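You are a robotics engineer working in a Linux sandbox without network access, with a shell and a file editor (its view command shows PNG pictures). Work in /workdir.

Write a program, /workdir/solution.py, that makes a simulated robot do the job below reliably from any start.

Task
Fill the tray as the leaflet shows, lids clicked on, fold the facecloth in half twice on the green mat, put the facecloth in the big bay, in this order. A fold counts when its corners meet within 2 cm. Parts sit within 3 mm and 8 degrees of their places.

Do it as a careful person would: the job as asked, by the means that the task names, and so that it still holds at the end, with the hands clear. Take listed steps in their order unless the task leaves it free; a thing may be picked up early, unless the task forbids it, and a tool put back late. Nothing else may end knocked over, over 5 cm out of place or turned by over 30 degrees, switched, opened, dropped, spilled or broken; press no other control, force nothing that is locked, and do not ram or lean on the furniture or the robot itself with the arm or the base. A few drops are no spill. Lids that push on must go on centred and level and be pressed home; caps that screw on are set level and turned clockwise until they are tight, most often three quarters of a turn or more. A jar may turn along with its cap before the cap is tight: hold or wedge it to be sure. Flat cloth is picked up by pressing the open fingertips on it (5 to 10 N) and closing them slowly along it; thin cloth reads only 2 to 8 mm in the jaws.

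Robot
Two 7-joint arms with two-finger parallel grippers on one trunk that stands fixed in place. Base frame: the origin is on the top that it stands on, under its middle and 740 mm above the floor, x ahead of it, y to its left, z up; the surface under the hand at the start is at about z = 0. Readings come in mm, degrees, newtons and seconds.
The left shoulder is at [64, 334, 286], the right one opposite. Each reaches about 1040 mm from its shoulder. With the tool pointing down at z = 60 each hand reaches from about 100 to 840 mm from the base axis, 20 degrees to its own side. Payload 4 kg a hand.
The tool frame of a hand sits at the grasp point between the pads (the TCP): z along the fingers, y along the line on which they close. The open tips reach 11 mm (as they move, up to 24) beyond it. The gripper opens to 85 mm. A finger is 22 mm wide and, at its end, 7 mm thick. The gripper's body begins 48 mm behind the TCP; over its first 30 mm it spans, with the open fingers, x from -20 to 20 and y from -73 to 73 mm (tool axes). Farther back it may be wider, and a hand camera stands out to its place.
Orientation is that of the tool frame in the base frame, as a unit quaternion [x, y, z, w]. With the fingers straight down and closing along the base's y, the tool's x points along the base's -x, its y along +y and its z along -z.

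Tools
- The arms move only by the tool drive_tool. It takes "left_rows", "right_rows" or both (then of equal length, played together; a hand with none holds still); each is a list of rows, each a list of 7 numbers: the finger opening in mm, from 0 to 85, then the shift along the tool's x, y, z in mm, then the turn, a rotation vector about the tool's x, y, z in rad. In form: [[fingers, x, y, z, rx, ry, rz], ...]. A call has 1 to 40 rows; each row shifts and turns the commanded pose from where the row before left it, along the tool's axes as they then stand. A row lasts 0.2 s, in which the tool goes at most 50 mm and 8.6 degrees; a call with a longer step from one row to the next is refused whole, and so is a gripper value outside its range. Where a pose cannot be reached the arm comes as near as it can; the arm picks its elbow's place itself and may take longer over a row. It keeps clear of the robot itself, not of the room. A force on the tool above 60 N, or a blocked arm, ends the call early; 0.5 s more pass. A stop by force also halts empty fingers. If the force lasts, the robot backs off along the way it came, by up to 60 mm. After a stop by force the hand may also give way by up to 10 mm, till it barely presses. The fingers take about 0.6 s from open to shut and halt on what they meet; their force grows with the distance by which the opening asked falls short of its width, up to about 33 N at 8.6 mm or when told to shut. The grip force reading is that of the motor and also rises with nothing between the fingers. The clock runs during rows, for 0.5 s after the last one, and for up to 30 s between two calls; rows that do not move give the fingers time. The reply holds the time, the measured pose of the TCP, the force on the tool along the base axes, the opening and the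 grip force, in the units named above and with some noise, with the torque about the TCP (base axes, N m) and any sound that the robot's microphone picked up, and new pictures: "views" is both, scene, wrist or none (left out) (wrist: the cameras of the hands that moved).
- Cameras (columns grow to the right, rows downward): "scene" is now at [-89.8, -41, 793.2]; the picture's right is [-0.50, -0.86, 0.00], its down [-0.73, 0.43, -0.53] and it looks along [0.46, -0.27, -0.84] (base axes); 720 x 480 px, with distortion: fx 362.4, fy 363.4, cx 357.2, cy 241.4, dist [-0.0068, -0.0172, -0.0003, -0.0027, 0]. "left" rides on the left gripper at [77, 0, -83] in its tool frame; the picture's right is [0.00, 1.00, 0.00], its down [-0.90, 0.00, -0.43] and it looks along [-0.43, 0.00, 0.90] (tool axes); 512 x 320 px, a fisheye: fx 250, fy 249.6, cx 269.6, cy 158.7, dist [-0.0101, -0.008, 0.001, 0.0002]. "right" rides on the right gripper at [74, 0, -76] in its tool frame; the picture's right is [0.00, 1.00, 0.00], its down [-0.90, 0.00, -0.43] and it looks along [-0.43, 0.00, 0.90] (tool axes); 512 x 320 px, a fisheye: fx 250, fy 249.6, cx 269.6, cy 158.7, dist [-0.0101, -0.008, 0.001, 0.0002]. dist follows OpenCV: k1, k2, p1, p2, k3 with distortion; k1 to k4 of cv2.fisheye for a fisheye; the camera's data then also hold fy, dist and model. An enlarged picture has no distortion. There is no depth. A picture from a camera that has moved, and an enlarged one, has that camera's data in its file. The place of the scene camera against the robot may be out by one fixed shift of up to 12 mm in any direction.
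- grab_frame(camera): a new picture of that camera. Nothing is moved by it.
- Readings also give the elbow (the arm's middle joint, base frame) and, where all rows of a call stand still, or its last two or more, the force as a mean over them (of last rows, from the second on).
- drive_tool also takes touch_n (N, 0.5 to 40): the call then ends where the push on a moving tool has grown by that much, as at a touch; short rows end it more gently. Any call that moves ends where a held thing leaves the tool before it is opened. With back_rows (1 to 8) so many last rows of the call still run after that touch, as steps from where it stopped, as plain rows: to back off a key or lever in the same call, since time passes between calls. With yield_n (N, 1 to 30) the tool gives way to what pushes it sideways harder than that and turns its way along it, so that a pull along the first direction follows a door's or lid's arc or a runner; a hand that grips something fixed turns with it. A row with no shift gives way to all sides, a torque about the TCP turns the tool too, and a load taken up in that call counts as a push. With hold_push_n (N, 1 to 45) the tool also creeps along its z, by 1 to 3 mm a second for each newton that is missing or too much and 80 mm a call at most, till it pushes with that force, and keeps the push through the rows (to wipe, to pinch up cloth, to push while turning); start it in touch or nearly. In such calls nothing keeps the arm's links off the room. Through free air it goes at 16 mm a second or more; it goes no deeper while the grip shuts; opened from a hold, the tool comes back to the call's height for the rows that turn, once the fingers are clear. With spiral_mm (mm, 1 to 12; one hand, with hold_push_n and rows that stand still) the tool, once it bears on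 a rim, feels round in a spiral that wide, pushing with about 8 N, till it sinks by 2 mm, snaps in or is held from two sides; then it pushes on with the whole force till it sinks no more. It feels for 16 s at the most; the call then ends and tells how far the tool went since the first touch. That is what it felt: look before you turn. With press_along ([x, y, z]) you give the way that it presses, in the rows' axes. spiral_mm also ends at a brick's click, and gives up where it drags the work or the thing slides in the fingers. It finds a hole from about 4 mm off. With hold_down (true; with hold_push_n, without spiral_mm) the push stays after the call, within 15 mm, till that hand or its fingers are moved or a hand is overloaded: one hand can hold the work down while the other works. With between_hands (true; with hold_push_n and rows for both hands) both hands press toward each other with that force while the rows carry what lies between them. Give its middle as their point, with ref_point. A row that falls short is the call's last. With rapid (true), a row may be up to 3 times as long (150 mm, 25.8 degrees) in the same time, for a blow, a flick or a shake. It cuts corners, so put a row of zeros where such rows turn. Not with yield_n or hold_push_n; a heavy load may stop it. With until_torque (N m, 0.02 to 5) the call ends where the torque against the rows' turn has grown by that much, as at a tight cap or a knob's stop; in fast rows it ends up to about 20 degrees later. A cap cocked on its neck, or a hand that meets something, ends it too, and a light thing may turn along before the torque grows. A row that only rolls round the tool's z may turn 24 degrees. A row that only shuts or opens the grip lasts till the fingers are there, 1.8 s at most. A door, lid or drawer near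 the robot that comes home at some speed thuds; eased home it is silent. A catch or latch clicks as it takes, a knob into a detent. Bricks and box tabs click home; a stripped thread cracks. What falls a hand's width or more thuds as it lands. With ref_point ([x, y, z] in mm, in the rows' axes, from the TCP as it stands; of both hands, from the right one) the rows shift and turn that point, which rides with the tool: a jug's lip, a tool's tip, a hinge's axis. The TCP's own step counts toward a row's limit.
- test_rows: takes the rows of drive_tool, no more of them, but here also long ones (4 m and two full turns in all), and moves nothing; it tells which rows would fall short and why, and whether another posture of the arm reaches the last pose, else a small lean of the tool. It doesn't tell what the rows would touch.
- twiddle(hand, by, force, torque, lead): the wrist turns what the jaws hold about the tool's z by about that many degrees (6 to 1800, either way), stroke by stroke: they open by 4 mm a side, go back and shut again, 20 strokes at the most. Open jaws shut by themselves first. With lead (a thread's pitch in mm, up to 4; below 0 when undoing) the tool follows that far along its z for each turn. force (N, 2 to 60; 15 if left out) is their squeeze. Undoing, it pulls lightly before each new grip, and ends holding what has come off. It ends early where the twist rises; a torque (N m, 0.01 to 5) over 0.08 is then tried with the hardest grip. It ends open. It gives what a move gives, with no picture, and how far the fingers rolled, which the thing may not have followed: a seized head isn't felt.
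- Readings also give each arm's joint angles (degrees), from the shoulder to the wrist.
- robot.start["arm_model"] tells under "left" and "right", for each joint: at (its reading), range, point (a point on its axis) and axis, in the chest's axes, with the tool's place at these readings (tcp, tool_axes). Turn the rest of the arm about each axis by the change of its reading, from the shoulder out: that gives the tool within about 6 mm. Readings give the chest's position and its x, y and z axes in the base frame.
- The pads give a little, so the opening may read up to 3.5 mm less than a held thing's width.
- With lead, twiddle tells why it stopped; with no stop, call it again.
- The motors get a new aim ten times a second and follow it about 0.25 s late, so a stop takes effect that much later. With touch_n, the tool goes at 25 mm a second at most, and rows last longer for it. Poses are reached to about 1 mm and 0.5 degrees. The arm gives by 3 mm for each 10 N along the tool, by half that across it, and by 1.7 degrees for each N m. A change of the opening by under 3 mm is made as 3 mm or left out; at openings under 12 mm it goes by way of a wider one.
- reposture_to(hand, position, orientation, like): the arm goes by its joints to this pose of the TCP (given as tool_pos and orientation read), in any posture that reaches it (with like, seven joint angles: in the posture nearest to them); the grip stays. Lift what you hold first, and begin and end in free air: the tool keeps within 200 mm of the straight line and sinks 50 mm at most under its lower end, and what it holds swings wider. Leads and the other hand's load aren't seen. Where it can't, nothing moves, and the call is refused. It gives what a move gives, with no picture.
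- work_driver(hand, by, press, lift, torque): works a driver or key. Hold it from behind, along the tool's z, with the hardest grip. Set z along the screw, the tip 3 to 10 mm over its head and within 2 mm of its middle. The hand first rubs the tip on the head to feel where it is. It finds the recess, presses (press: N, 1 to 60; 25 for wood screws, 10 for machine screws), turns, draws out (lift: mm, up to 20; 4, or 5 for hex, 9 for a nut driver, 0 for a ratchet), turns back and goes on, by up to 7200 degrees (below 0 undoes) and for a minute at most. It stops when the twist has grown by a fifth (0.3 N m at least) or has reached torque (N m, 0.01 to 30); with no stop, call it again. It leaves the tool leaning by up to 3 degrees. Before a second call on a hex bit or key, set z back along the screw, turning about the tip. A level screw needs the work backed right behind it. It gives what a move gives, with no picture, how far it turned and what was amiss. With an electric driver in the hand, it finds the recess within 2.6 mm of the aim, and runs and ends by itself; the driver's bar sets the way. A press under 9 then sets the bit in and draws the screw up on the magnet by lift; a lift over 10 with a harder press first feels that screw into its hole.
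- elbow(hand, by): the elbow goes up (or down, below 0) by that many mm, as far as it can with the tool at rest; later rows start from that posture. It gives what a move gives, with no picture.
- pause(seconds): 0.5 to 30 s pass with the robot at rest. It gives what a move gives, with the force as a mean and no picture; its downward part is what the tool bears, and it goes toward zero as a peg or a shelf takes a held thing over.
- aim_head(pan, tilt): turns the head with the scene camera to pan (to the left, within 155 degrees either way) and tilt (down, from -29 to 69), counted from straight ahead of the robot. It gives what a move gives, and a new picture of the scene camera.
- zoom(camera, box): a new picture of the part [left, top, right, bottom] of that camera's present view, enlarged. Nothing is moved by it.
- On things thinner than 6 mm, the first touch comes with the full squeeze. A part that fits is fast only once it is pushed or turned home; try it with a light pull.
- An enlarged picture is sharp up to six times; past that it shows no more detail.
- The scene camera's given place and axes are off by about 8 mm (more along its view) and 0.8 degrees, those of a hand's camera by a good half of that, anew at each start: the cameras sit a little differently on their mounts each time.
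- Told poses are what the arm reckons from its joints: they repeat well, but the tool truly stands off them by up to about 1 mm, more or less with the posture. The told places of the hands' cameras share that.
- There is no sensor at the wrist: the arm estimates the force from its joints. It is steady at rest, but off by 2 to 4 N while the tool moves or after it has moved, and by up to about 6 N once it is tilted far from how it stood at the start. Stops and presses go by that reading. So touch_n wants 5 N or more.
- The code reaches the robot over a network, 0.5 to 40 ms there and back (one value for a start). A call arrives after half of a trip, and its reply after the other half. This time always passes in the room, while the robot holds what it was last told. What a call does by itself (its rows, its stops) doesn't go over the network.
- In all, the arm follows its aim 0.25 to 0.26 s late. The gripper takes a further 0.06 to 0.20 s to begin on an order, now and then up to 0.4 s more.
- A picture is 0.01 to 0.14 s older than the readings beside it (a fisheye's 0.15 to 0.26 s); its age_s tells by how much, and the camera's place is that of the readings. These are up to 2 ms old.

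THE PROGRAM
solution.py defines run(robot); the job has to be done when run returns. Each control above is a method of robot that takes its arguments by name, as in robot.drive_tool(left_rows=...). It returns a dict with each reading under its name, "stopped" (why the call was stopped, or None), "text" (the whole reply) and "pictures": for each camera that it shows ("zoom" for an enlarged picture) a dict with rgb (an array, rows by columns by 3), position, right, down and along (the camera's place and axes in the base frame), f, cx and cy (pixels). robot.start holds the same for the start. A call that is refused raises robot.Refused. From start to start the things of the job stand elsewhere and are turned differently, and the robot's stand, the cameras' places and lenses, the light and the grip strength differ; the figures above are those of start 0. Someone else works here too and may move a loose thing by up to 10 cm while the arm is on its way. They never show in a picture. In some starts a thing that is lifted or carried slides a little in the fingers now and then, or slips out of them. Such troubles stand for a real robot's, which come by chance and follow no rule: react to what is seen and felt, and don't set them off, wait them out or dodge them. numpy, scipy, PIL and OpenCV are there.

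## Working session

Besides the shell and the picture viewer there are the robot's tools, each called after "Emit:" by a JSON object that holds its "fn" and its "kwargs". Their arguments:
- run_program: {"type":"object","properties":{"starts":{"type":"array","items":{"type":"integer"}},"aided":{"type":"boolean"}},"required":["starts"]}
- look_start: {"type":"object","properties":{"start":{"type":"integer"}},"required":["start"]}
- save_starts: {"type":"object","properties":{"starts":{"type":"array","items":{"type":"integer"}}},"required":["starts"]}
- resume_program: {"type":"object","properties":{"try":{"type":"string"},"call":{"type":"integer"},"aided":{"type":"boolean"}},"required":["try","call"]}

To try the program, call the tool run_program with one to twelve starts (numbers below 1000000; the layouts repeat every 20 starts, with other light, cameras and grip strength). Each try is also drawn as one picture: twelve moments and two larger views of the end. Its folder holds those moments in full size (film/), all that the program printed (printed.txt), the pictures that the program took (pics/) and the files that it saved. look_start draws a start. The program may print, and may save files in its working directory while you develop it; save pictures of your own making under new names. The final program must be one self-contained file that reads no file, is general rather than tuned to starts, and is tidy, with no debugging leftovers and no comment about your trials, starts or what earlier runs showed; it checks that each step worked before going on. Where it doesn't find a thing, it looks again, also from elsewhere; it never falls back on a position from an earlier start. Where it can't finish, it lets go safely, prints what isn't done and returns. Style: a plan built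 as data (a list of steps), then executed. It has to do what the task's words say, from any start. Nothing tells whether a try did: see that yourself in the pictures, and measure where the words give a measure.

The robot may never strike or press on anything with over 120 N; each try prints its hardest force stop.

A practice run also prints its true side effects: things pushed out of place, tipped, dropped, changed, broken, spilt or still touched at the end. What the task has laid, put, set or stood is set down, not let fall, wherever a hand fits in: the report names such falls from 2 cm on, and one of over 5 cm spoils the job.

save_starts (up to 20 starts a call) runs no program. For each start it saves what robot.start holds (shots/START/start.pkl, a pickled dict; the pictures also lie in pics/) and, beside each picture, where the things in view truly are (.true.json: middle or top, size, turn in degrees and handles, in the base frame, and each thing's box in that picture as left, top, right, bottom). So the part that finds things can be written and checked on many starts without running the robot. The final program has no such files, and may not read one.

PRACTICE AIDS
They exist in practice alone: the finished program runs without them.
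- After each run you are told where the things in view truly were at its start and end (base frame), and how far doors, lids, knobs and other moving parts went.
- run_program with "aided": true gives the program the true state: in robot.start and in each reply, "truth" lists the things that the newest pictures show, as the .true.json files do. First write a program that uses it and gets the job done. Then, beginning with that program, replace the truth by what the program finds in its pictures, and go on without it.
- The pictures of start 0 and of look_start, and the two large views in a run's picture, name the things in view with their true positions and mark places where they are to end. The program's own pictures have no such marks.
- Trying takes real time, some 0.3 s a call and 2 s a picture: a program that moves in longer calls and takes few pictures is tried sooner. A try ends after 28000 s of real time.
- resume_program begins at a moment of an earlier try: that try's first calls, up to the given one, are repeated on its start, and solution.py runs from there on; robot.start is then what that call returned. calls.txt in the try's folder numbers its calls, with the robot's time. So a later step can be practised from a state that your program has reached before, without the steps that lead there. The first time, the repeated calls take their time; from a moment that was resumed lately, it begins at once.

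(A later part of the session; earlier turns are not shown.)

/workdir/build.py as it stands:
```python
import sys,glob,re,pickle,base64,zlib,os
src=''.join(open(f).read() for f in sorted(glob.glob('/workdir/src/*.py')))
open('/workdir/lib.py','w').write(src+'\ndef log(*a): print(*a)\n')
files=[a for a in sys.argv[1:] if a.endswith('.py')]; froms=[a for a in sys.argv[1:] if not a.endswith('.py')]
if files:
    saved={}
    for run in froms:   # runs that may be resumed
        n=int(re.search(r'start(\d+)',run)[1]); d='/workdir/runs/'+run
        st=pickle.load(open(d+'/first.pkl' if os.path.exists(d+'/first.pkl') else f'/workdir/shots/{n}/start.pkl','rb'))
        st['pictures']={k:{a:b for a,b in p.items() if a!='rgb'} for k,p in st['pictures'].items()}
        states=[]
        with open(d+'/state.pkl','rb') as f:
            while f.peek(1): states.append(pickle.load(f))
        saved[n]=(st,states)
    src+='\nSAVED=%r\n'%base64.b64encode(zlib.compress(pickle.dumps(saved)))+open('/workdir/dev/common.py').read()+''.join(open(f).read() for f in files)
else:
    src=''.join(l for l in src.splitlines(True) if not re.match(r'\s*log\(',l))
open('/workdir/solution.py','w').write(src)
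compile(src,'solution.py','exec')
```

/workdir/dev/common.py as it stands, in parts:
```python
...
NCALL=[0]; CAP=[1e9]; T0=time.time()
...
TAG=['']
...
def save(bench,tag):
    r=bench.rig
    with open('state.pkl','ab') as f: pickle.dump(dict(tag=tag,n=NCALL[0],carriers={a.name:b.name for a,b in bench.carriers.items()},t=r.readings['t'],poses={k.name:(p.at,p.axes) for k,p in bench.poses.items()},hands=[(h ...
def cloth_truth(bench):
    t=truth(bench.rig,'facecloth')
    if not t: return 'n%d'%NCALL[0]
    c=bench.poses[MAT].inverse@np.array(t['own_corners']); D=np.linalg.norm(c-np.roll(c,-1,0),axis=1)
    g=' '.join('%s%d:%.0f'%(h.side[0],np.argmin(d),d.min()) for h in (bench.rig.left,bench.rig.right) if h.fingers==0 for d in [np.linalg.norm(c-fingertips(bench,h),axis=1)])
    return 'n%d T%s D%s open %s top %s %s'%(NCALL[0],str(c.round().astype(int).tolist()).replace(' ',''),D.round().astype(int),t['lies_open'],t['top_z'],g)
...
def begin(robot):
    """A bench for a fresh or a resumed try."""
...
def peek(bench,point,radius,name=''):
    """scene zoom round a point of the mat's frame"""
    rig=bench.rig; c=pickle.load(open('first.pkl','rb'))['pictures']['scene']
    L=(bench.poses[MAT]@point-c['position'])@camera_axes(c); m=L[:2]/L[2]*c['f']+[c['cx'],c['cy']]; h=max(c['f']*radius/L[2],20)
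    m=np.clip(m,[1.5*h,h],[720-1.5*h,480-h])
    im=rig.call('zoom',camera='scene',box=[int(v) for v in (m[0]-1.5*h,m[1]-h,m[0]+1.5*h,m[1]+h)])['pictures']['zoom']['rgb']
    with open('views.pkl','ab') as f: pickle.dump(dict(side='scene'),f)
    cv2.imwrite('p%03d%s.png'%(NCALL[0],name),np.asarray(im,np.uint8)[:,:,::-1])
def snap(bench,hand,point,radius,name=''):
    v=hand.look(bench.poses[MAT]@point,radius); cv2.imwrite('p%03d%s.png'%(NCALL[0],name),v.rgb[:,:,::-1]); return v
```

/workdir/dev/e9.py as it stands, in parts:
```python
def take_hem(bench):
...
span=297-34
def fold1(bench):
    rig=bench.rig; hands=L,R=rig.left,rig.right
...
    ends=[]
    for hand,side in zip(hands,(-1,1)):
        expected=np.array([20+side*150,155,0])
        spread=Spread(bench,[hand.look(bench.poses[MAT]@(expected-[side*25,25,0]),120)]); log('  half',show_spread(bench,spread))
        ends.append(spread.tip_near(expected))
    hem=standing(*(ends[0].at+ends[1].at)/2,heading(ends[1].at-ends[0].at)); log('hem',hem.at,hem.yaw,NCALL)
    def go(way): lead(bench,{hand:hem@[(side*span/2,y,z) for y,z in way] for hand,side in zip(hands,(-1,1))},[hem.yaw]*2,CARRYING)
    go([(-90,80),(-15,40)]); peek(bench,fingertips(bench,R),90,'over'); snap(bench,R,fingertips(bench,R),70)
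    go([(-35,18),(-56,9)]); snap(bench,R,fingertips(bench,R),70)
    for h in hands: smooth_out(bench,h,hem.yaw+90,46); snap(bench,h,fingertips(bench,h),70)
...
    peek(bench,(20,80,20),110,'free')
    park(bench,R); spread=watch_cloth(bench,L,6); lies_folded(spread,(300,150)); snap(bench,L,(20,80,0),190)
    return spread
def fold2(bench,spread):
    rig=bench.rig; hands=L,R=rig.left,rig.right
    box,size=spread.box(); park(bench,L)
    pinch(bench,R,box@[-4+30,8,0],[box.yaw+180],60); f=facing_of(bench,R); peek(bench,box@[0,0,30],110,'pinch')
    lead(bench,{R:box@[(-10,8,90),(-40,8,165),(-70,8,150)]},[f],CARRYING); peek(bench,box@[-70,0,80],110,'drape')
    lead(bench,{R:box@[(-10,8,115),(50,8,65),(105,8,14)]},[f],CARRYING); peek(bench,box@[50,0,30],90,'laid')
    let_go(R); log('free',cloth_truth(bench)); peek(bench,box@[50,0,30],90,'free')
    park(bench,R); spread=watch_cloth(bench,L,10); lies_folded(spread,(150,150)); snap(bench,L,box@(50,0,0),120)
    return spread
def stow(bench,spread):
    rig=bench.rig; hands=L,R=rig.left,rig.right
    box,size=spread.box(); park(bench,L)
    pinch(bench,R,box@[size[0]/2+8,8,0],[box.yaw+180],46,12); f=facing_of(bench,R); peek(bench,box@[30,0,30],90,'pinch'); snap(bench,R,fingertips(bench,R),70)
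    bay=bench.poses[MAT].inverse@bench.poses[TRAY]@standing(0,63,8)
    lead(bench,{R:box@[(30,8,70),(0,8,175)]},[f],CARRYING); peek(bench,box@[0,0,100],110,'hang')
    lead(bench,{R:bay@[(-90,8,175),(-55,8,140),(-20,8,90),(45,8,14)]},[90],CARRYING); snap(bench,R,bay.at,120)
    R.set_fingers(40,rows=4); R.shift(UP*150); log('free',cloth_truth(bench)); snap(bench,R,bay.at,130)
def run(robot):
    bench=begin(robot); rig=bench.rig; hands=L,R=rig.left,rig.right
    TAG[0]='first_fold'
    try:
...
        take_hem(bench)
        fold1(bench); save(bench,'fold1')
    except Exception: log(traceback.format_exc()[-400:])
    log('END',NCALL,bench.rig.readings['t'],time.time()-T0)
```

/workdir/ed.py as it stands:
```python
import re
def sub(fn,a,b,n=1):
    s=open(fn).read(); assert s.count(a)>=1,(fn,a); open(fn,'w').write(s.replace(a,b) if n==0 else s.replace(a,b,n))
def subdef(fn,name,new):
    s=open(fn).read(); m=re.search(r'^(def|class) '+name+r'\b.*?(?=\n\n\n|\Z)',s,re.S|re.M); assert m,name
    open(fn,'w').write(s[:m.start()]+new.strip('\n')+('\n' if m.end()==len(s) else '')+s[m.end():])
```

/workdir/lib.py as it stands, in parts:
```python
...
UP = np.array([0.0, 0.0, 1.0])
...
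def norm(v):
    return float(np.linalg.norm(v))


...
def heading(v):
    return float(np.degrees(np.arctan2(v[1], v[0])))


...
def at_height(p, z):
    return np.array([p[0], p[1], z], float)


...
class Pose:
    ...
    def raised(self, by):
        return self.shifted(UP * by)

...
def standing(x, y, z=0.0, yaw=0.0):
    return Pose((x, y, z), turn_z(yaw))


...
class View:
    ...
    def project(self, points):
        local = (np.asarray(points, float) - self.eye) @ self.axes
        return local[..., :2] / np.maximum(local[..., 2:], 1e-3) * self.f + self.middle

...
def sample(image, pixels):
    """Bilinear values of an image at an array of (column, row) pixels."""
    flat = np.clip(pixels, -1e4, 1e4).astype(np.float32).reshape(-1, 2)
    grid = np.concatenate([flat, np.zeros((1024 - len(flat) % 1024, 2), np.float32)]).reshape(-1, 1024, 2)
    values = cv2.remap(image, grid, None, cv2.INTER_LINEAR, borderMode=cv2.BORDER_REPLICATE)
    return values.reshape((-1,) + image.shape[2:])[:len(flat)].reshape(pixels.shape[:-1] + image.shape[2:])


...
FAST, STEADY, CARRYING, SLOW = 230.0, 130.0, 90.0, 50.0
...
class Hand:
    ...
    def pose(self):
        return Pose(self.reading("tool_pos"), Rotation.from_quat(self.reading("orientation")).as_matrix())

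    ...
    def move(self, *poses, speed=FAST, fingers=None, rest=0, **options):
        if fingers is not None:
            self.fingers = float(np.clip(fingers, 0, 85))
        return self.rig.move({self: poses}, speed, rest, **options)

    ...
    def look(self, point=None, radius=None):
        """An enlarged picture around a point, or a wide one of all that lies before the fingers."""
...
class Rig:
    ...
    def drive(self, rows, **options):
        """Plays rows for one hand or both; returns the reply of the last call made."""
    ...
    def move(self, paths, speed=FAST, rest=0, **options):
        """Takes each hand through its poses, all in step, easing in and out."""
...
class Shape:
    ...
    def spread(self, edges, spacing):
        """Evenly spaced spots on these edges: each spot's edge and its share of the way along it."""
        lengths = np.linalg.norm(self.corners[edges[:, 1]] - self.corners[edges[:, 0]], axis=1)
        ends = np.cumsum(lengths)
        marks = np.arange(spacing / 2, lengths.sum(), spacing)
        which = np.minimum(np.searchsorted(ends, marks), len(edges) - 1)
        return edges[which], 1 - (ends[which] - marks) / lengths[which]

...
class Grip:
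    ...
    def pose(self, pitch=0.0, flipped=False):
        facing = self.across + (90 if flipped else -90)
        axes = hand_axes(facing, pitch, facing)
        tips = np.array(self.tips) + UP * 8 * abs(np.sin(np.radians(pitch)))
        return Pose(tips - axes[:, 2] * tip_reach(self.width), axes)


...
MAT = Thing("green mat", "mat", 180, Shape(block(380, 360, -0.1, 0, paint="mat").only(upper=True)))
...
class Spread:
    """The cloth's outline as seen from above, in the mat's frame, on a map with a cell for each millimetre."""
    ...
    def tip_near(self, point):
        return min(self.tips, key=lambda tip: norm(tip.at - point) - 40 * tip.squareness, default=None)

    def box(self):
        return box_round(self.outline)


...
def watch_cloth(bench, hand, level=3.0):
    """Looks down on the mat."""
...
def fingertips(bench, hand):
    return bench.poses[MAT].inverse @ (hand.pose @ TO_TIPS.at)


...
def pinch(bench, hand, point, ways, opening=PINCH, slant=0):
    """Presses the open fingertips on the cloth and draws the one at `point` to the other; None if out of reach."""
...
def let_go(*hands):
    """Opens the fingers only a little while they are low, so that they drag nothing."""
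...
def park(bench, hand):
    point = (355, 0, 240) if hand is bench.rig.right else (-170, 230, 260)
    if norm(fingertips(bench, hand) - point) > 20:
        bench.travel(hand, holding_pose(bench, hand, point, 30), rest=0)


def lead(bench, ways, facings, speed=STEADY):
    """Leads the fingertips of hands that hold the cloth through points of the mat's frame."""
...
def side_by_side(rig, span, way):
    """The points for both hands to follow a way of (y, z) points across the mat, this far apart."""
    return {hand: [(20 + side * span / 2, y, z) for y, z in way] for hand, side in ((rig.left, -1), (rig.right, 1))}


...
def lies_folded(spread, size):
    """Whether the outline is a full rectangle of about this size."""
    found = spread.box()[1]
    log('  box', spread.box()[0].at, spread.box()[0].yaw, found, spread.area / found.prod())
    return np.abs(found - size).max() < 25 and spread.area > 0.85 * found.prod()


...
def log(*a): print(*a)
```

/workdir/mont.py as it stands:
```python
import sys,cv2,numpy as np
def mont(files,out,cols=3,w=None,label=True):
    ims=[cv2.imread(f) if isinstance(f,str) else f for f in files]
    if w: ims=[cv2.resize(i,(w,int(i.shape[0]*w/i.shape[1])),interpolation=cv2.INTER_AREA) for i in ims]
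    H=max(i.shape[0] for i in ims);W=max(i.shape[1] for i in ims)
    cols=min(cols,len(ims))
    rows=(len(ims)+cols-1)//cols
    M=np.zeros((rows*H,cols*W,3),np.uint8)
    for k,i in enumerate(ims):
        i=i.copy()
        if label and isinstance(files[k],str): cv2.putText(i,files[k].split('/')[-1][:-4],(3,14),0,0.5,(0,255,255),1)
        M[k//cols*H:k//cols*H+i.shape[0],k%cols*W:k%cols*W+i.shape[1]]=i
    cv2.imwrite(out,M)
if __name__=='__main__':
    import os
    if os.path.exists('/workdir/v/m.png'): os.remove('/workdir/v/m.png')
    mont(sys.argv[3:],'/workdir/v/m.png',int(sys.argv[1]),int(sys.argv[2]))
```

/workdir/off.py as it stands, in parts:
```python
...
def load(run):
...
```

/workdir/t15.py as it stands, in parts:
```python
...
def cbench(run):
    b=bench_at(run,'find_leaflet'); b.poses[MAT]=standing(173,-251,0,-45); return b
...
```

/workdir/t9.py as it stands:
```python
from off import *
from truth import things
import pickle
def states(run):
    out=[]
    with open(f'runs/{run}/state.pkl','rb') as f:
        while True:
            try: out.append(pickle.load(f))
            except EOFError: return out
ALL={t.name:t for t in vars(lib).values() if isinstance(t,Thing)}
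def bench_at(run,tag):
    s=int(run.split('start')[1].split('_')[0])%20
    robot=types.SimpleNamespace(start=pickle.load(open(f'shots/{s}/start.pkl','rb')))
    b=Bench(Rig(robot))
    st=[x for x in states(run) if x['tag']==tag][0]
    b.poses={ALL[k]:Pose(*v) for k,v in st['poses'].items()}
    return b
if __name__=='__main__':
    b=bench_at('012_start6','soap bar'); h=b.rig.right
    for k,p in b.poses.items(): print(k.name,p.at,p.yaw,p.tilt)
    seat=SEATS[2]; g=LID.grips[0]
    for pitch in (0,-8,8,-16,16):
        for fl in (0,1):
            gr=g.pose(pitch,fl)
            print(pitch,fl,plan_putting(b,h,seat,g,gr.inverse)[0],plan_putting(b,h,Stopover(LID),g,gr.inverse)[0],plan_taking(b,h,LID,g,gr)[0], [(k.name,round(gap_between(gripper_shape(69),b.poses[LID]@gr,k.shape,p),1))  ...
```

```bash
cd /workdir; tail -n +9 runs/021_start2/log.txt | cut -c1-200; python3 mont.py 4 390 runs/021_start2/p[0-9]*.png
```

```text
  led (9.7, 1) (6.8, 0) n9 T[[-132,102,3],[165,115,3],[152,-10,94],[-118,-10,91]] D[297 155 270 143] open 0.49 top 104.0 l3:8 r2:4
  see area 0.59 (-129,-66|0.9) (-131,103|0.9) (167,116|1.0) (183,-12|0.0) (172,-65|0.8) n15 T[[-132,102,3],[166,114,3],[172,-21,9],[-119,-20,11]] D[298 136 291 123] open 0.6 top 28.0 
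corners [array([-131.1, 103. , 0.]), array([167.7, 116.5, 0.])] n16 T[[-132,102,3],[166,114,3],[172,-21,9],[-119,-20,11]] D[298 136 291 123] open 0.6 top 28.0 
  touch 1.7 3.9
  pinch left [-114.5 89.8] way -87 face 3 lean 0 z 3.9 w 4.0 n19 T[[-127,65,3],[161,117,3],[172,-20,9],[-121,-16,11]] D[293 137 293 82] open 0.55 top 28.0 l0:23
  touch 2.74 3.8
  pinch right [152.1 102.1] way -89 face 1 lean 8 z 4.4 w 4.0 n22 T[[-127,65,3],[163,77,1],[172,-19,9],[-120,-17,11]] D[290 96 292 83] open 0.5 top 28.0 l0:23 r1:19
span 266.13
  led (4.0, 0) (4.0, 1) n23 T[[-124,215,235],[165,205,244],[155,172,9],[-138,196,23]] D[289 237 294 213] open 0.14 top 272.0 l0:32 r1:20
  led (4.0, 0) (4.0, 0) n24 T[[-122,4,89],[164,-5,98],[158,165,4],[-138,152,3]] D[287 195 296 172] open 0.63 top 126.0 l0:31 r1:20
  half area 0.71 (-149,-30|0.4) (-151,11|0.0) (-139,153|0.9) (163,168|1.0) (181,-48|0.5) n25 T[[-122,4,89],[164,-5,98],[158,165,4],[-138,152,3]] D[287 195 296 172] open 0.63 top 126.0 l0:31 r1:20
  half area 0.19 (4,162|0.1) (158,168|0.9) (159,27|0.5) n26 T[[-122,5,89],[164,-5,98],[158,165,4],[-138,152,3]] D[286 195 296 172] open 0.63 top 126.0 l0:31 r1:20
hem [9.3 160.7 0.] 2.8 [26]
  led (4.0, 1) (4.0, 1) n27 T[[-132,154,14],[154,158,25],[158,165,4],[-138,152,3]] D[287 23 297 12] open 0.44 top 53.0 l0:32 r1:20
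  led (4.0, 1) (4.0, 2) n30 T[[-133,126,8],[156,126,6],[160,146,3],[-137,135,3]] D[289 20 297 11] open 0.41 top 28.0 l0:30 r1:18
  smoothed [-120.9 117.3 4.] [-3.1 -1.6 6.2] n32 T[[-134,152,4],[156,126,6],[160,146,4],[-137,147,2]] D[291 20 297 7] open 0.44 top 27.0 r1:18
  smoothed [144.4 131.1 5.9] [-0.8 -2.2 6.] n34 T[[-134,152,4],[155,150,5],[162,141,4],[-137,147,2]] D[289 11 298 7] open 0.46 top 27.0 
free n36 T[[-134,159,4],[155,150,4],[161,142,4],[-137,148,3]] D[290 10 298 11] open 0.46 top 32.0 
  see area 0.44 (-139,26|1.0) (-130,163|0.5) (159,155|0.7) (166,18|0.8) n40 T[[-134,159,4],[155,150,4],[161,142,4],[-137,148,3]] D[290 10 298 11] open 0.46 top 32.0 
  box [12.5 91.8 0.] -1.61 [308.7 140.] 0.93
END [41] 279.0 330.29
```

View /workdir/v/m.png

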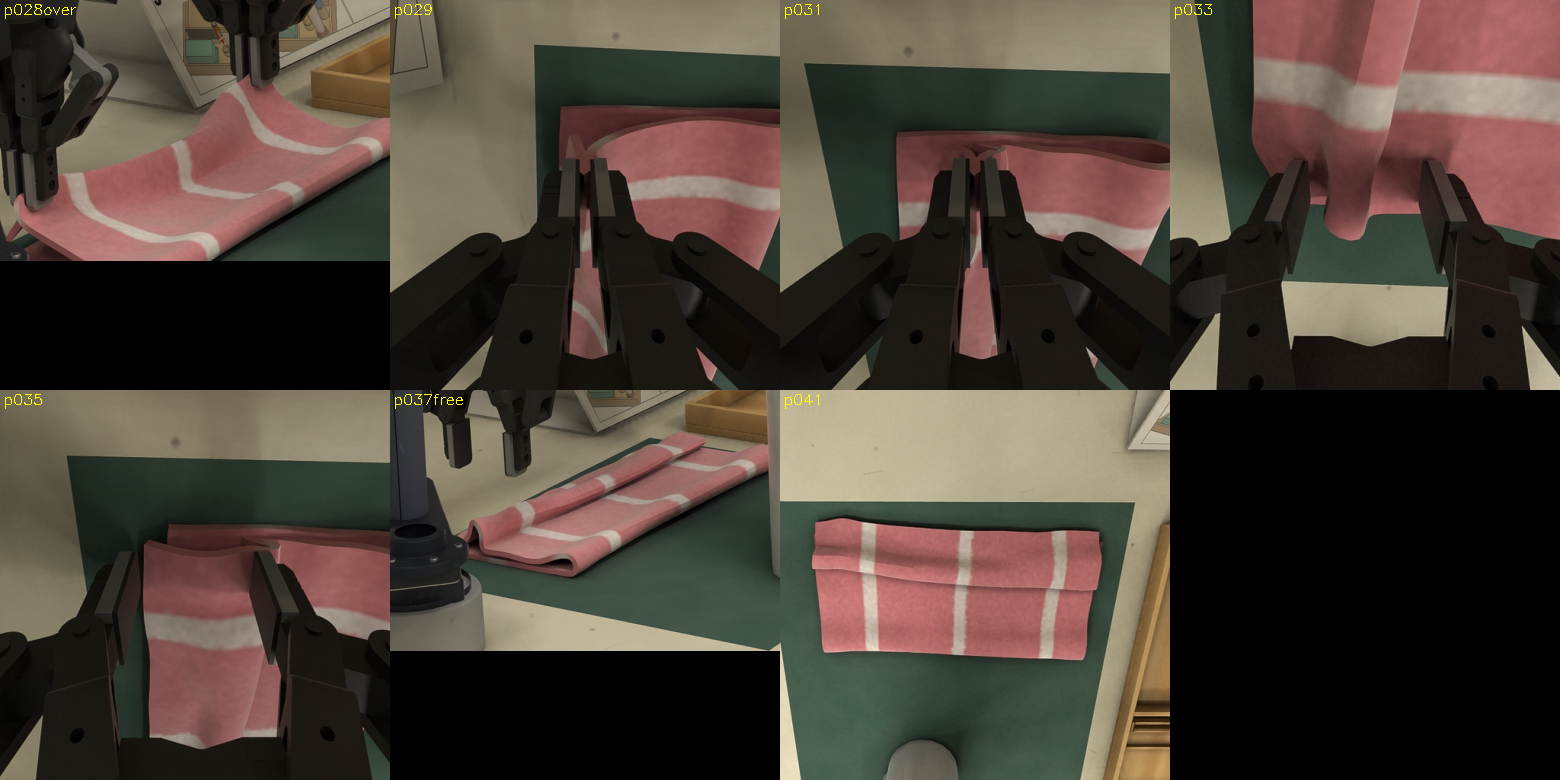

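```bash
cd /workdir && python3 - <<'E'
from ed import *
f='dev/e9.py'
s=open(f).read()
a=s.index('def fold1'); b=s.index('def fold2')
s=s[:a]+'''def fold1(bench,spread):
    rig=bench.rig; hands=L,R=rig.left,rig.right
    ends=spread.hem(); snap(bench,L,(20,50,0),220)
    hem=standing(*(ends[0].at+ends[1].at)/2,heading(ends[1].at-ends[0].at)); log('hem',hem.at,hem.yaw,NCALL)
    for h,side in zip(hands,(-1,1)): pinch(bench,h,hem@[side*115,-148.5-22,0],[hem.yaw+90],44)
    span=norm(fingertips(bench,L)-fingertips(bench,R))+1; peek(bench,(20,50,20),140,'pinch')
    ways=side_by_side(rig,span,[(80,190),(195,175),(195,145)])
    lead(bench,{h:[at_height(fingertips(bench,h),80),*w] for h,w in ways.items()},(0,0),170); peek(bench,(20,180,80),140,'hang')
    lead(bench,side_by_side(rig,span,[(120,108),(15,14)]),(0,0),150)
    let_go(*hands); log('free',cloth_truth(bench))
    peek(bench,(20,80,20),110,'free')
    park(bench,R); spread=watch_cloth(bench,L,6); lies_folded(spread,(300,150)); snap(bench,L,(20,80,0),190)
    return spread
'''+s[b:]
s=s.replace("        fold1(bench); save(bench,'fold1')","""        lead(bench,side_by_side(rig,span,[(100,215),(-10,105),(-40,55)]),(0,0),180); let_go(*hands); park(bench,R); spread=watch_cloth(bench,L); save(bench,'flat')
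        stow(bench,fold2(bench,fold1(bench,spread)))""")
s=s.replace("; peek(bench,box@[0,0,30],110,'pinch')","").replace("; peek(bench,box@[50,0,30],90,'laid')","").replace("; peek(bench,box@[30,0,30],90,'pinch')","").replace("box@[-4+30,8,0],[box.yaw+180],60","box@[-2+26,4,0],[box.yaw+180],52")
open(f,'w').write(s)
E
python3 build.py dev/e9.py 017_start2
```

```text
(no output)
```

Emit:
{"fn": "resume_program", "kwargs": {"try": "017_start2", "call": 73, "aided": true}}

```text
start 2: the program ran to its end; ended at 363 s after 76 calls; force stops 0; side effects: none; picture: runs/022_start2/film.png
truly, at the start (base frame, mm): soap case middle [435.0, -702.0, 10.0], turned -146.0 degrees; soap bar middle [595.0, -874.0, 12.0], turned -51.0 degrees; pocket comb middle [631.0, -599.0, 25.0], turned 48.0 degrees; toothbrush middle [572.0, -666.0, 68.0], turned -42.0 degrees; toothpaste tube middle [609.0, -502.0, 45.0], turned -21.0 degrees; balm stick middle [707.0, -724.0, 26.0], turned 53.0 degrees; soap case lid middle [552.0, -564.0, 11.0], turned -145.0 degrees; toothbrush cap middle [698.0, -651.0, 32.0], turned 70.0 degrees; balm cap middle [490.0, -610.0, 11.0], turned 170.0 degrees; facecloth middle [112.0, -214.0, 21.0], its own corners [[109.0, -142.0, 18.0], [152.0, -211.0, 2.0], [170.0, -147.0, 3.0], [-18.0, -282.0, 5.0]], 24% lying open; green mat top [173.0, -251.0, 0.0], turned -45.0 degrees; big bay top [444.0, -440.0, 8.0], turned -45.0 degrees; tray middle [400.0, -484.0, 17.0], turned -45.0 degrees; wash set leaflet middle [668.0, -296.0, 133.0], turned -46.0 degrees; brush holder middle [613.0, -619.0, 15.0], turned -42.0 degrees
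truly, at the end (base frame, mm): soap case middle [435.0, -702.0, 10.0], turned -146.0 degrees; soap bar middle [595.0, -874.0, 12.0], turned -51.0 degrees; pocket comb middle [631.0, -599.0, 25.0], turned 48.0 degrees; toothbrush middle [572.0, -666.0, 68.0], turned -42.0 degrees; toothpaste tube middle [609.0, -502.0, 45.0], turned -21.0 degrees; balm stick middle [707.0, -724.0, 26.0], turned 53.0 degrees; soap case lid middle [552.0, -564.0, 11.0], turned -145.0 degrees; toothbrush cap middle [698.0, -651.0, 32.0], turned 70.0 degrees; balm cap middle [490.0, -610.0, 11.0], turned 170.0 degrees; facecloth middle [439.0, -445.0, 23.0], its own corners [[442.0, -344.0, 11.0], [456.0, -354.0, 11.0], [489.0, -383.0, 11.0], [443.0, -344.0, 18.0]], 25% lying open; green mat top [173.0, -251.0, 0.0], turned -45.0 degrees; big bay top [444.0, -440.0, 8.0], turned -45.0 degrees; tray middle [400.0, -484.0, 17.0], turned -45.0 degrees; wash set leaflet middle [668.0, -296.0, 133.0], turned -46.0 degrees; brush holder middle [613.0, -619.0, 15.0], turned -42.0 degrees
```

```bash
cd /workdir; tail -n +9 runs/022_start2/log.txt | cut -c1-200; python3 mont.py 4 390 runs/022_start2/p[0-9]*.png
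```

```text
  led (9.7, 0) (6.4, 1) n9 T[[-141,128,3],[157,148,3],[152,-10,94],[-119,-10,90]] D[299 182 272 165] open 0.56 top 103.0 l3:8 r2:3
  see area 0.65 (-131,-65|0.9) (-141,129|0.9) (159,148|0.9) (170,-48|0.8) n15 T[[-141,128,3],[157,148,3],[163,-15,10],[-131,-13,9]] D[299 163 293 141] open 0.66 top 27.0 
corners [array([-141.6, 128.7, 0.]), array([158.6, 148.4, 0.])] n16 T[[-141,128,3],[157,148,3],[163,-15,10],[-131,-13,9]] D[299 163 293 141] open 0.66 top 27.0 
  touch 1.8 2.3
  pinch left [-124.4 116.2] way -85 face 5 lean 0 z 3.6 w 4.4 n19 T[[-136,87,1],[151,149,3],[163,-15,9],[-132,-10,9]] D[294 165 295 97] open 0.61 top 26.0 l0:20
  touch 2.74 3.6
  pinch right [143. 134.1] way -89 face 1 lean 8 z 4.6 w 4.0 n22 T[[-136,87,2],[153,110,1],[163,-9,9],[-131,-11,9]] D[290 119 295 98] open 0.56 top 26.0 l0:20 r1:19
span 266.51
  led (4.0, 1) (4.0, 3) n23 T[[-128,205,246],[163,206,244],[158,172,6],[-136,190,10]] D[291 241 295 237] open 0.12 top 274.0 l0:22 r1:19
  led (4.0, 1) (4.0, 1) n24 T[[-125,-43,35],[161,-35,39],[161,175,4],[-134,169,3]] D[287 212 296 214] open 0.76 top 70.0 l0:23 r1:19
  see area 0.80 (-134,-72|0.8) (-136,171|0.9) (163,179|0.7) (172,-64|0.9) n30 T[[-130,-7,10],[163,-10,9],[161,175,4],[-134,169,3]] D[293 185 296 176] open 0.8 top 17.0 
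hem [13.4 174.9 0.] 1.63 [31]
  touch 2.2 2.2
  pinch left [-96.8 1.2] way 92 face 1 lean 0 z 3.3 w 4.0 n34 T[[-131,29,9],[158,-13,9],[161,173,4],[-135,164,3]] D[292 186 296 135] open 0.75 top 18.0 l0:36
  touch 3.41 4.4
  pinch right [133.1 7.8] way 92 face 1 lean 12 z 5.2 w 4.4 n37 T[[-131,28,9],[159,22,10],[165,163,4],[-131,171,3]] D[290 141 296 143] open 0.68 top 20.0 l0:36 r1:38
  led (4.0, 1) (4.4, 1) n39 T[[-135,200,10],[162,192,8],[174,199,31],[-120,210,10]] D[297 27 295 17] open 0.11 top 157.0 l3:137 r2:119
  led (4.0, 1) (4.4, 1) n41 T[[-138,138,3],[160,144,5],[172,131,9],[-122,148,7]] D[298 18 295 19] open 0.48 top 27.0 l0:131 r2:122
free n44 T[[-138,138,3],[160,146,5],[172,134,9],[-122,148,7]] D[298 18 295 19] open 0.5 top 36.0 
  see area 0.50 (-131,10|0.8) (-136,144|0.4) (173,134|0.2) (166,0|0.9) n48 T[[-138,138,3],[160,146,5],[172,134,9],[-122,148,7]] D[298 18 295 19] open 0.5 top 36.0 
  box [19.5 75. 0.] 0.0 [311. 152.] 0.95
  touch 4.71 4.4
  pinch right [43.5 79.] way 180 face 90 lean 12 z 7.3 w 8.4 n53 T[[-137,140,3],[117,158,5],[126,148,10],[-122,150,7]] D[254 15 248 19] open 0.45 top 37.0 r3:136
  led (7.9, 1) n54 T[[-52,161,18],[-41,163,20],[-30,162,30],[-57,161,40]] D[11 15 29 23] open 0.1 top 171.0 r3:134
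  led (7.7, 1) n56 T[[-14,148,6],[-4,150,3],[31,159,3],[2,150,17]] D[10 36 33 19] open 0.26 top 40.0 r2:121
free n59 T[[-16,148,6],[-7,150,3],[27,160,3],[-1,150,16]] D[10 36 33 18] open 0.28 top 33.0 
  see area 0.26 (-6,1|0.8) (-15,150|0.7) (155,147|0.6) (139,0|0.7) n63 T[[-16,148,6],[-7,150,3],[27,160,3],[-1,150,16]] D[10 36 33 18] open 0.28 top 33.0 
  box [69.5 80.5 0.] 0.0 [169. 159.] 0.89
  touch 4.42 3.3
  pinch right [162. 88.5] way 180 face 90 lean 12 z 11.5 w 7.7 n68 T[[-16,148,7],[-8,150,3],[27,160,3],[0,150,17]] D[9 37 32 19] open 0.25 top 39.0 r2:116
  led (7.3, 2) n70 T[[49,150,35],[57,151,34],[66,158,55],[44,150,57]] D[8 24 23 23] open 0.1 top 193.0 r3:134
  led (7.3, 2) n72 T[[257,124,13],[272,126,11],[317,128,11],[261,124,19]] D[15 45 57 7] open 0.24 top 54.0 r2:83
free n75 T[[255,123,11],[272,126,11],[316,129,11],[256,124,18]] D[17 44 61 7] open 0.25 top 55.0 
END [76] 363.0 446.68
```

View /workdir/v/m.png

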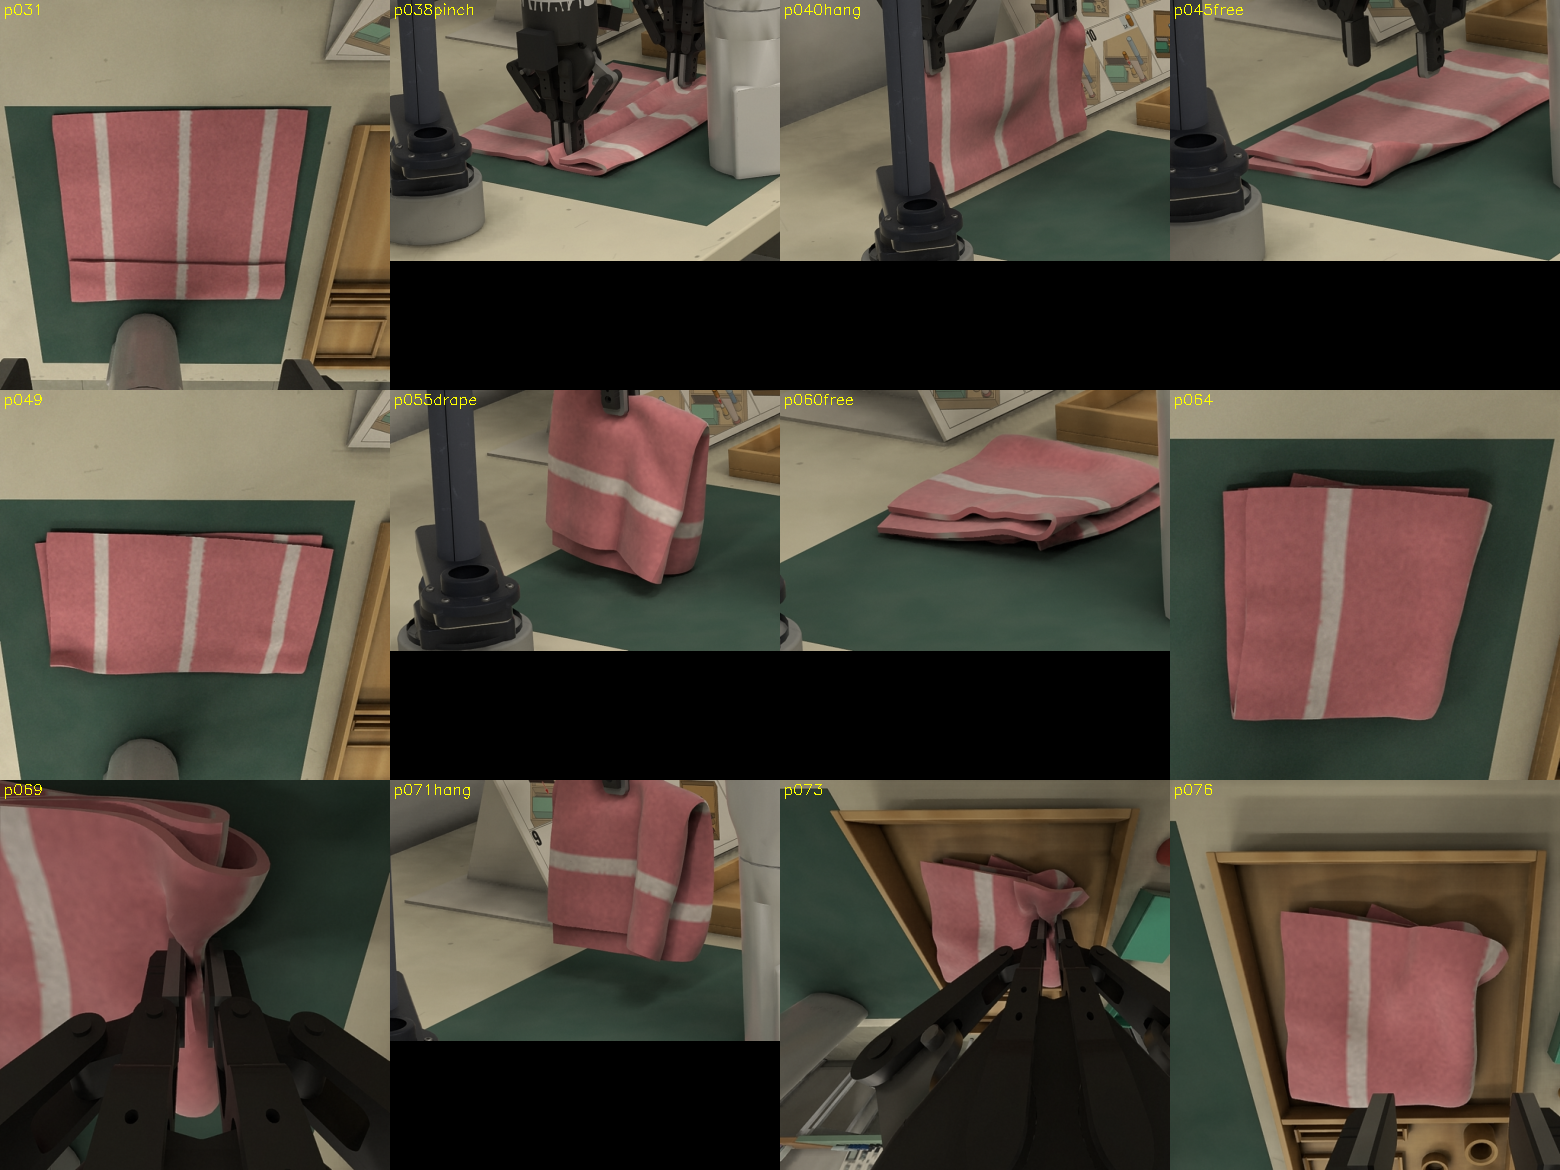

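```bash
cd /workdir && cat > t18.py <<'E'
from t15 import *
ims=[]
for run,n,box,level in (('021_start2',41,(-160,180,0,180),20),('021_start2',35,(120,190,40,170),8),('022_start2',31,(-160,190,-90,190),4),('020_start2',39,(-160,190,20,190),20)):
    b=cbench(run); v=[v for v in load(run) if v.n==n][0]; k=780/max(box[1]-box[0],(box[3]-box[2])*1.4)
    a=np.stack(np.meshgrid(np.arange(box[0],box[1],1/k),np.arange(box[3],box[2],-1/k)),-1)
    im=sample(v.rgb,v.project(b.poses[MAT]@np.insert(a,2,level,-1)))[:,:,0].astype(np.float32); im=cv2.GaussianBlur(im,(0,0),1.5)
    ims.append(np.uint8(np.dstack([np.clip((im-np.percentile(im,70))*3+170,0,255)]*3)))
mont(ims,'v/m.png',2)
E
python3 t18.py
```

```text
(no output)
```

View /workdir/v/m.png

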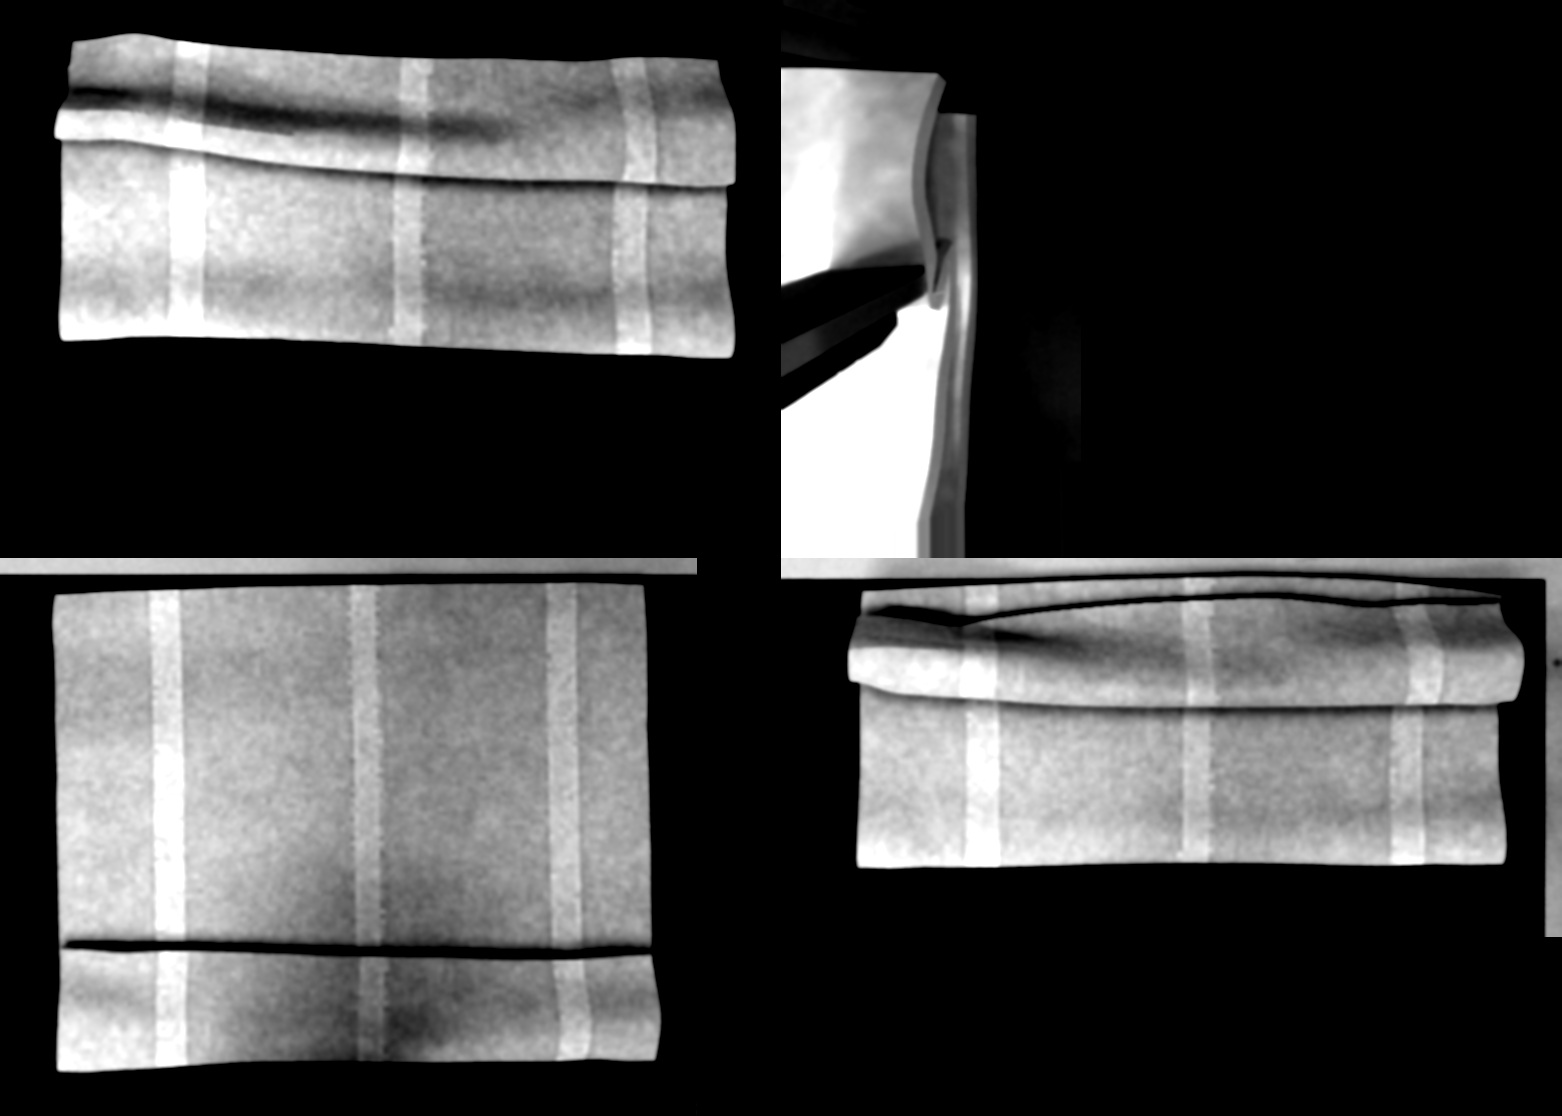

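```bash
cd /workdir
python3 - <<'E'
from ed import *
f='dev/e9.py'
s=open(f).read()
a=s.index('def fold1')
s=s[:a]+'''def fold1(bench,way):
    rig=bench.rig; hands=L,R=rig.left,rig.right
    lead(bench,side_by_side(rig,span,[(100,215),(-10,115)]),(0,0),180)
    ends=[]
    for hand,side in zip(hands,(-1,1)):
        expected=np.array([20+side*150,155,0])
        spread=Spread(bench,[hand.look(bench.poses[MAT]@(expected-[side*25,25,0]),120)])
        ends.append(spread.tip_near(expected))
    hem=standing(*(ends[0].at+ends[1].at)/2,heading(ends[1].at-ends[0].at)); log('hem',hem.at,hem.yaw,NCALL)
    lead(bench,{hand:hem@[(side*span/2,y,z) for y,z in way] for hand,side in zip(hands,(-1,1))},[hem.yaw]*2,CARRYING)
    peek(bench,fingertips(bench,L)-UP*25,60,'over'); snap(bench,R,fingertips(bench,R)-UP*40,110)
    for h in hands: h.fingers=50.
    rig.drive({h:[[50]+[0]*6]*3 for h in hands})
    rig.move({h:[h.pose.raised(70)] for h in hands},STEADY); log('free',cloth_truth(bench))
    peek(bench,(20,80,20),110,'free')
    park(bench,R); spread=watch_cloth(bench,L,6); lies_folded(spread,(300,150)); snap(bench,L,(20,80,0),190)
    return spread
def run(robot):
    bench=begin(robot); rig=bench.rig; hands=L,R=rig.left,rig.right
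    TAG[0]='first_fold'
    try:
        take_hem(bench); lead(bench,side_by_side(rig,span,[(80,190),(-10,90)]),(0,0),180); let_go(*hands); park(bench,R); watch_cloth(bench,L); save(bench,'hem')
        take_hem(bench); fold1(bench,[(-150,75),(-148,60)])
        take_hem(bench); fold1(bench,[(-125,90),(-90,65)]); park(bench,L); save(bench,'fold1')
    except Exception: log(traceback.format_exc()[-400:])
    log('END',NCALL,bench.rig.readings['t'],time.time()-T0)
'''
open('dev/e10.py','w').write(s)
E
python3 build.py dev/e10.py 017_start2
```

```text
(no output)
```

Emit:
{"fn": "resume_program", "kwargs": {"try": "017_start2", "call": 73, "aided": true}}

```text
start 2: the program ran to its end; ended at 311 s after 58 calls; force stops 0; side effects: none; picture: runs/023_start2/film.png
truly, at the start (base frame, mm): soap case middle [435.0, -702.0, 10.0], turned -146.0 degrees; soap bar middle [595.0, -874.0, 12.0], turned -51.0 degrees; pocket comb middle [631.0, -599.0, 25.0], turned 48.0 degrees; toothbrush middle [572.0, -666.0, 68.0], turned -42.0 degrees; toothpaste tube middle [609.0, -502.0, 45.0], turned -21.0 degrees; balm stick middle [707.0, -724.0, 26.0], turned 53.0 degrees; soap case lid middle [552.0, -564.0, 11.0], turned -145.0 degrees; toothbrush cap middle [698.0, -651.0, 32.0], turned 70.0 degrees; balm cap middle [490.0, -610.0, 11.0], turned 170.0 degrees; facecloth middle [112.0, -214.0, 21.0], its own corners [[109.0, -142.0, 18.0], [152.0, -211.0, 2.0], [170.0, -147.0, 3.0], [-18.0, -282.0, 5.0]], 24% lying open; green mat top [173.0, -251.0, 0.0], turned -45.0 degrees; big bay top [444.0, -440.0, 8.0], turned -45.0 degrees; tray middle [400.0, -484.0, 17.0], turned -45.0 degrees; wash set leaflet middle [668.0, -296.0, 133.0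], turned -46.0 degrees; brush holder middle [613.0, -619.0, 15.0], turned -42.0 degrees
truly, at the end (base frame, mm): soap case middle [435.0, -702.0, 10.0], turned -146.0 degrees; soap bar middle [595.0, -874.0, 12.0], turned -51.0 degrees; pocket comb middle [631.0, -599.0, 25.0], turned 48.0 degrees; toothbrush middle [572.0, -666.0, 68.0], turned -42.0 degrees; toothpaste tube middle [609.0, -502.0, 45.0], turned -21.0 degrees; balm stick middle [707.0, -724.0, 26.0], turned 53.0 degrees; soap case lid middle [552.0, -564.0, 11.0], turned -145.0 degrees; toothbrush cap middle [698.0, -651.0, 32.0], turned 70.0 degrees; balm cap middle [490.0, -610.0, 11.0], turned 170.0 degrees; facecloth middle [240.0, -206.0, 7.0], its own corners [[197.0, -39.0, 3.0], [407.0, -249.0, 4.0], [379.0, -275.0, 9.0], [169.0, -69.0, 9.0]], 57% lying open; green mat top [173.0, -251.0, 0.0], turned -45.0 degrees; big bay top [444.0, -440.0, 8.0], turned -45.0 degrees; tray middle [400.0, -484.0, 17.0], turned -45.0 degrees; brush holder middle [613.0, -619.0, 15.0], turned -42.0 degrees; wash set leaflet middle [668.0, -296.0, 133.0], turned -46.0 degrees
```

```bash
cd /workdir; tail -n +9 runs/023_start2/log.txt | grep -v "touch\|corners\|span" | cut -c1-170; python3 mont.py 4 390 runs/023_start2/p[0-9]*.png
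```

```text
  led (9.7, 1) (6.8, 0) n9 T[[-129,114,3],[169,106,3],[153,-10,95],[-119,-10,96]] D[298 149 272 155] open 0.49 top 105.0 l3:9 r2:7
  see area 0.58 (-129,-55|0.9) (-128,113|1.0) (171,110|0.8) (188,-6|0.0) (174,-73|0.8) n15 T[[-129,111,3],[170,107,3],[180,-15,7],[-116,-21,10]] D[299 122 296 133] open 0
  pinch left [-113.2 99.1] way -91 face -1 lean 0 z 3.2 w 4.4 n19 T[[-129,71,1],[163,110,3],[180,-14,7],[-116,-18,11]] D[295 125 296 91] open 0.54 top 25.0 l0:21
  pinch right [155. 96.1] way -91 face -1 lean 8 z 5.3 w 4.4 n22 T[[-129,71,2],[163,72,2],[180,-9,7],[-116,-18,11]] D[292 83 296 90] open 0.49 top 25.0 l0:21 r1:19
  led (4.0, 0) (4.0, 3) n23 T[[-132,205,247],[165,206,243],[165,169,9],[-129,188,9]] D[296 237 295 239] open 0.12 top 274.0 l0:23 r1:19
  led (4.0, 0) (4.0, 0) n24 T[[-129,-6,97],[164,-5,100],[167,170,4],[-129,167,3]] D[293 199 296 197] open 0.67 top 128.0 l0:23 r1:19
hem [19.2 169.8 0.] 1.34 [26]
  led (4.0, 1) (4.0, 1) n27 T[[-128,24,46],[165,32,44],[167,170,4],[-129,167,3]] D[294 144 296 150] open 0.67 top 74.0 l0:23 r1:19
free n31 T[[-128,32,9],[165,39,8],[167,170,4],[-129,167,3]] D[294 131 296 135] open 0.67 top 37.0 
  see area 0.65 (-130,-29|0.9) (-129,169|0.9) (169,172|0.9) (180,26|0.0) (173,-24|0.9) n35 T[[-128,32,9],[165,39,8],[167,170,4],[-129,167,3]] D[294 131 296 135] open 0.67
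  box [22.3 73.3 0.] 0.83 [314.1 198.8] 0.93
  pinch left [-113.1 154.4] way -90 face -0 lean 0 z 3.8 w 4.4 n40 T[[-127,36,9],[165,39,8],[161,172,4],[-128,128,3]] D[292 132 292 93] open 0.62 top 37.0 l3:22
  pinch right [153.7 158.4] way -91 face -1 lean 4 z 4.2 w 4.4 n43 T[[-128,35,9],[165,45,8],[161,135,2],[-128,128,3]] D[293 90 289 94] open 0.57 top 37.0 l3:22 r2:18
  led (4.0, 1) (4.4, 3) n44 T[[-137,184,9],[163,179,6],[162,206,243],[-130,205,245]] D[299 239 291 237] open 0.11 top 274.0 l3:23 r2:20
  led (4.0, 0) (4.4, 0) n45 T[[-134,165,3],[163,165,4],[162,-3,100],[-128,-7,97]] D[297 194 290 197] open 0.65 top 129.0 l3:23 r2:19
hem [15.6 167.7 0.] 0.48 [47]
  led (4.0, 0) (4.4, 0) n48 T[[-134,165,3],[163,165,4],[158,85,49],[-134,82,49]] D[297 92 292 95] open 0.57 top 78.0 l3:23 r2:19
free n52 T[[-134,165,3],[163,165,4],[162,127,9],[-132,124,9]] D[297 39 294 41] open 0.57 top 26.0 
  see area 0.55 (-137,2|0.9) (-133,167|1.0) (165,167|1.0) (169,2|0.9) n56 T[[-134,165,3],[163,165,4],[162,127,9],[-132,124,9]] D[297 39 294 41] open 0.57 top 26.0 
  box [15. 85. 0.] 0.19 [308. 166.9] 0.96
END [58] 311.1 617.28
```

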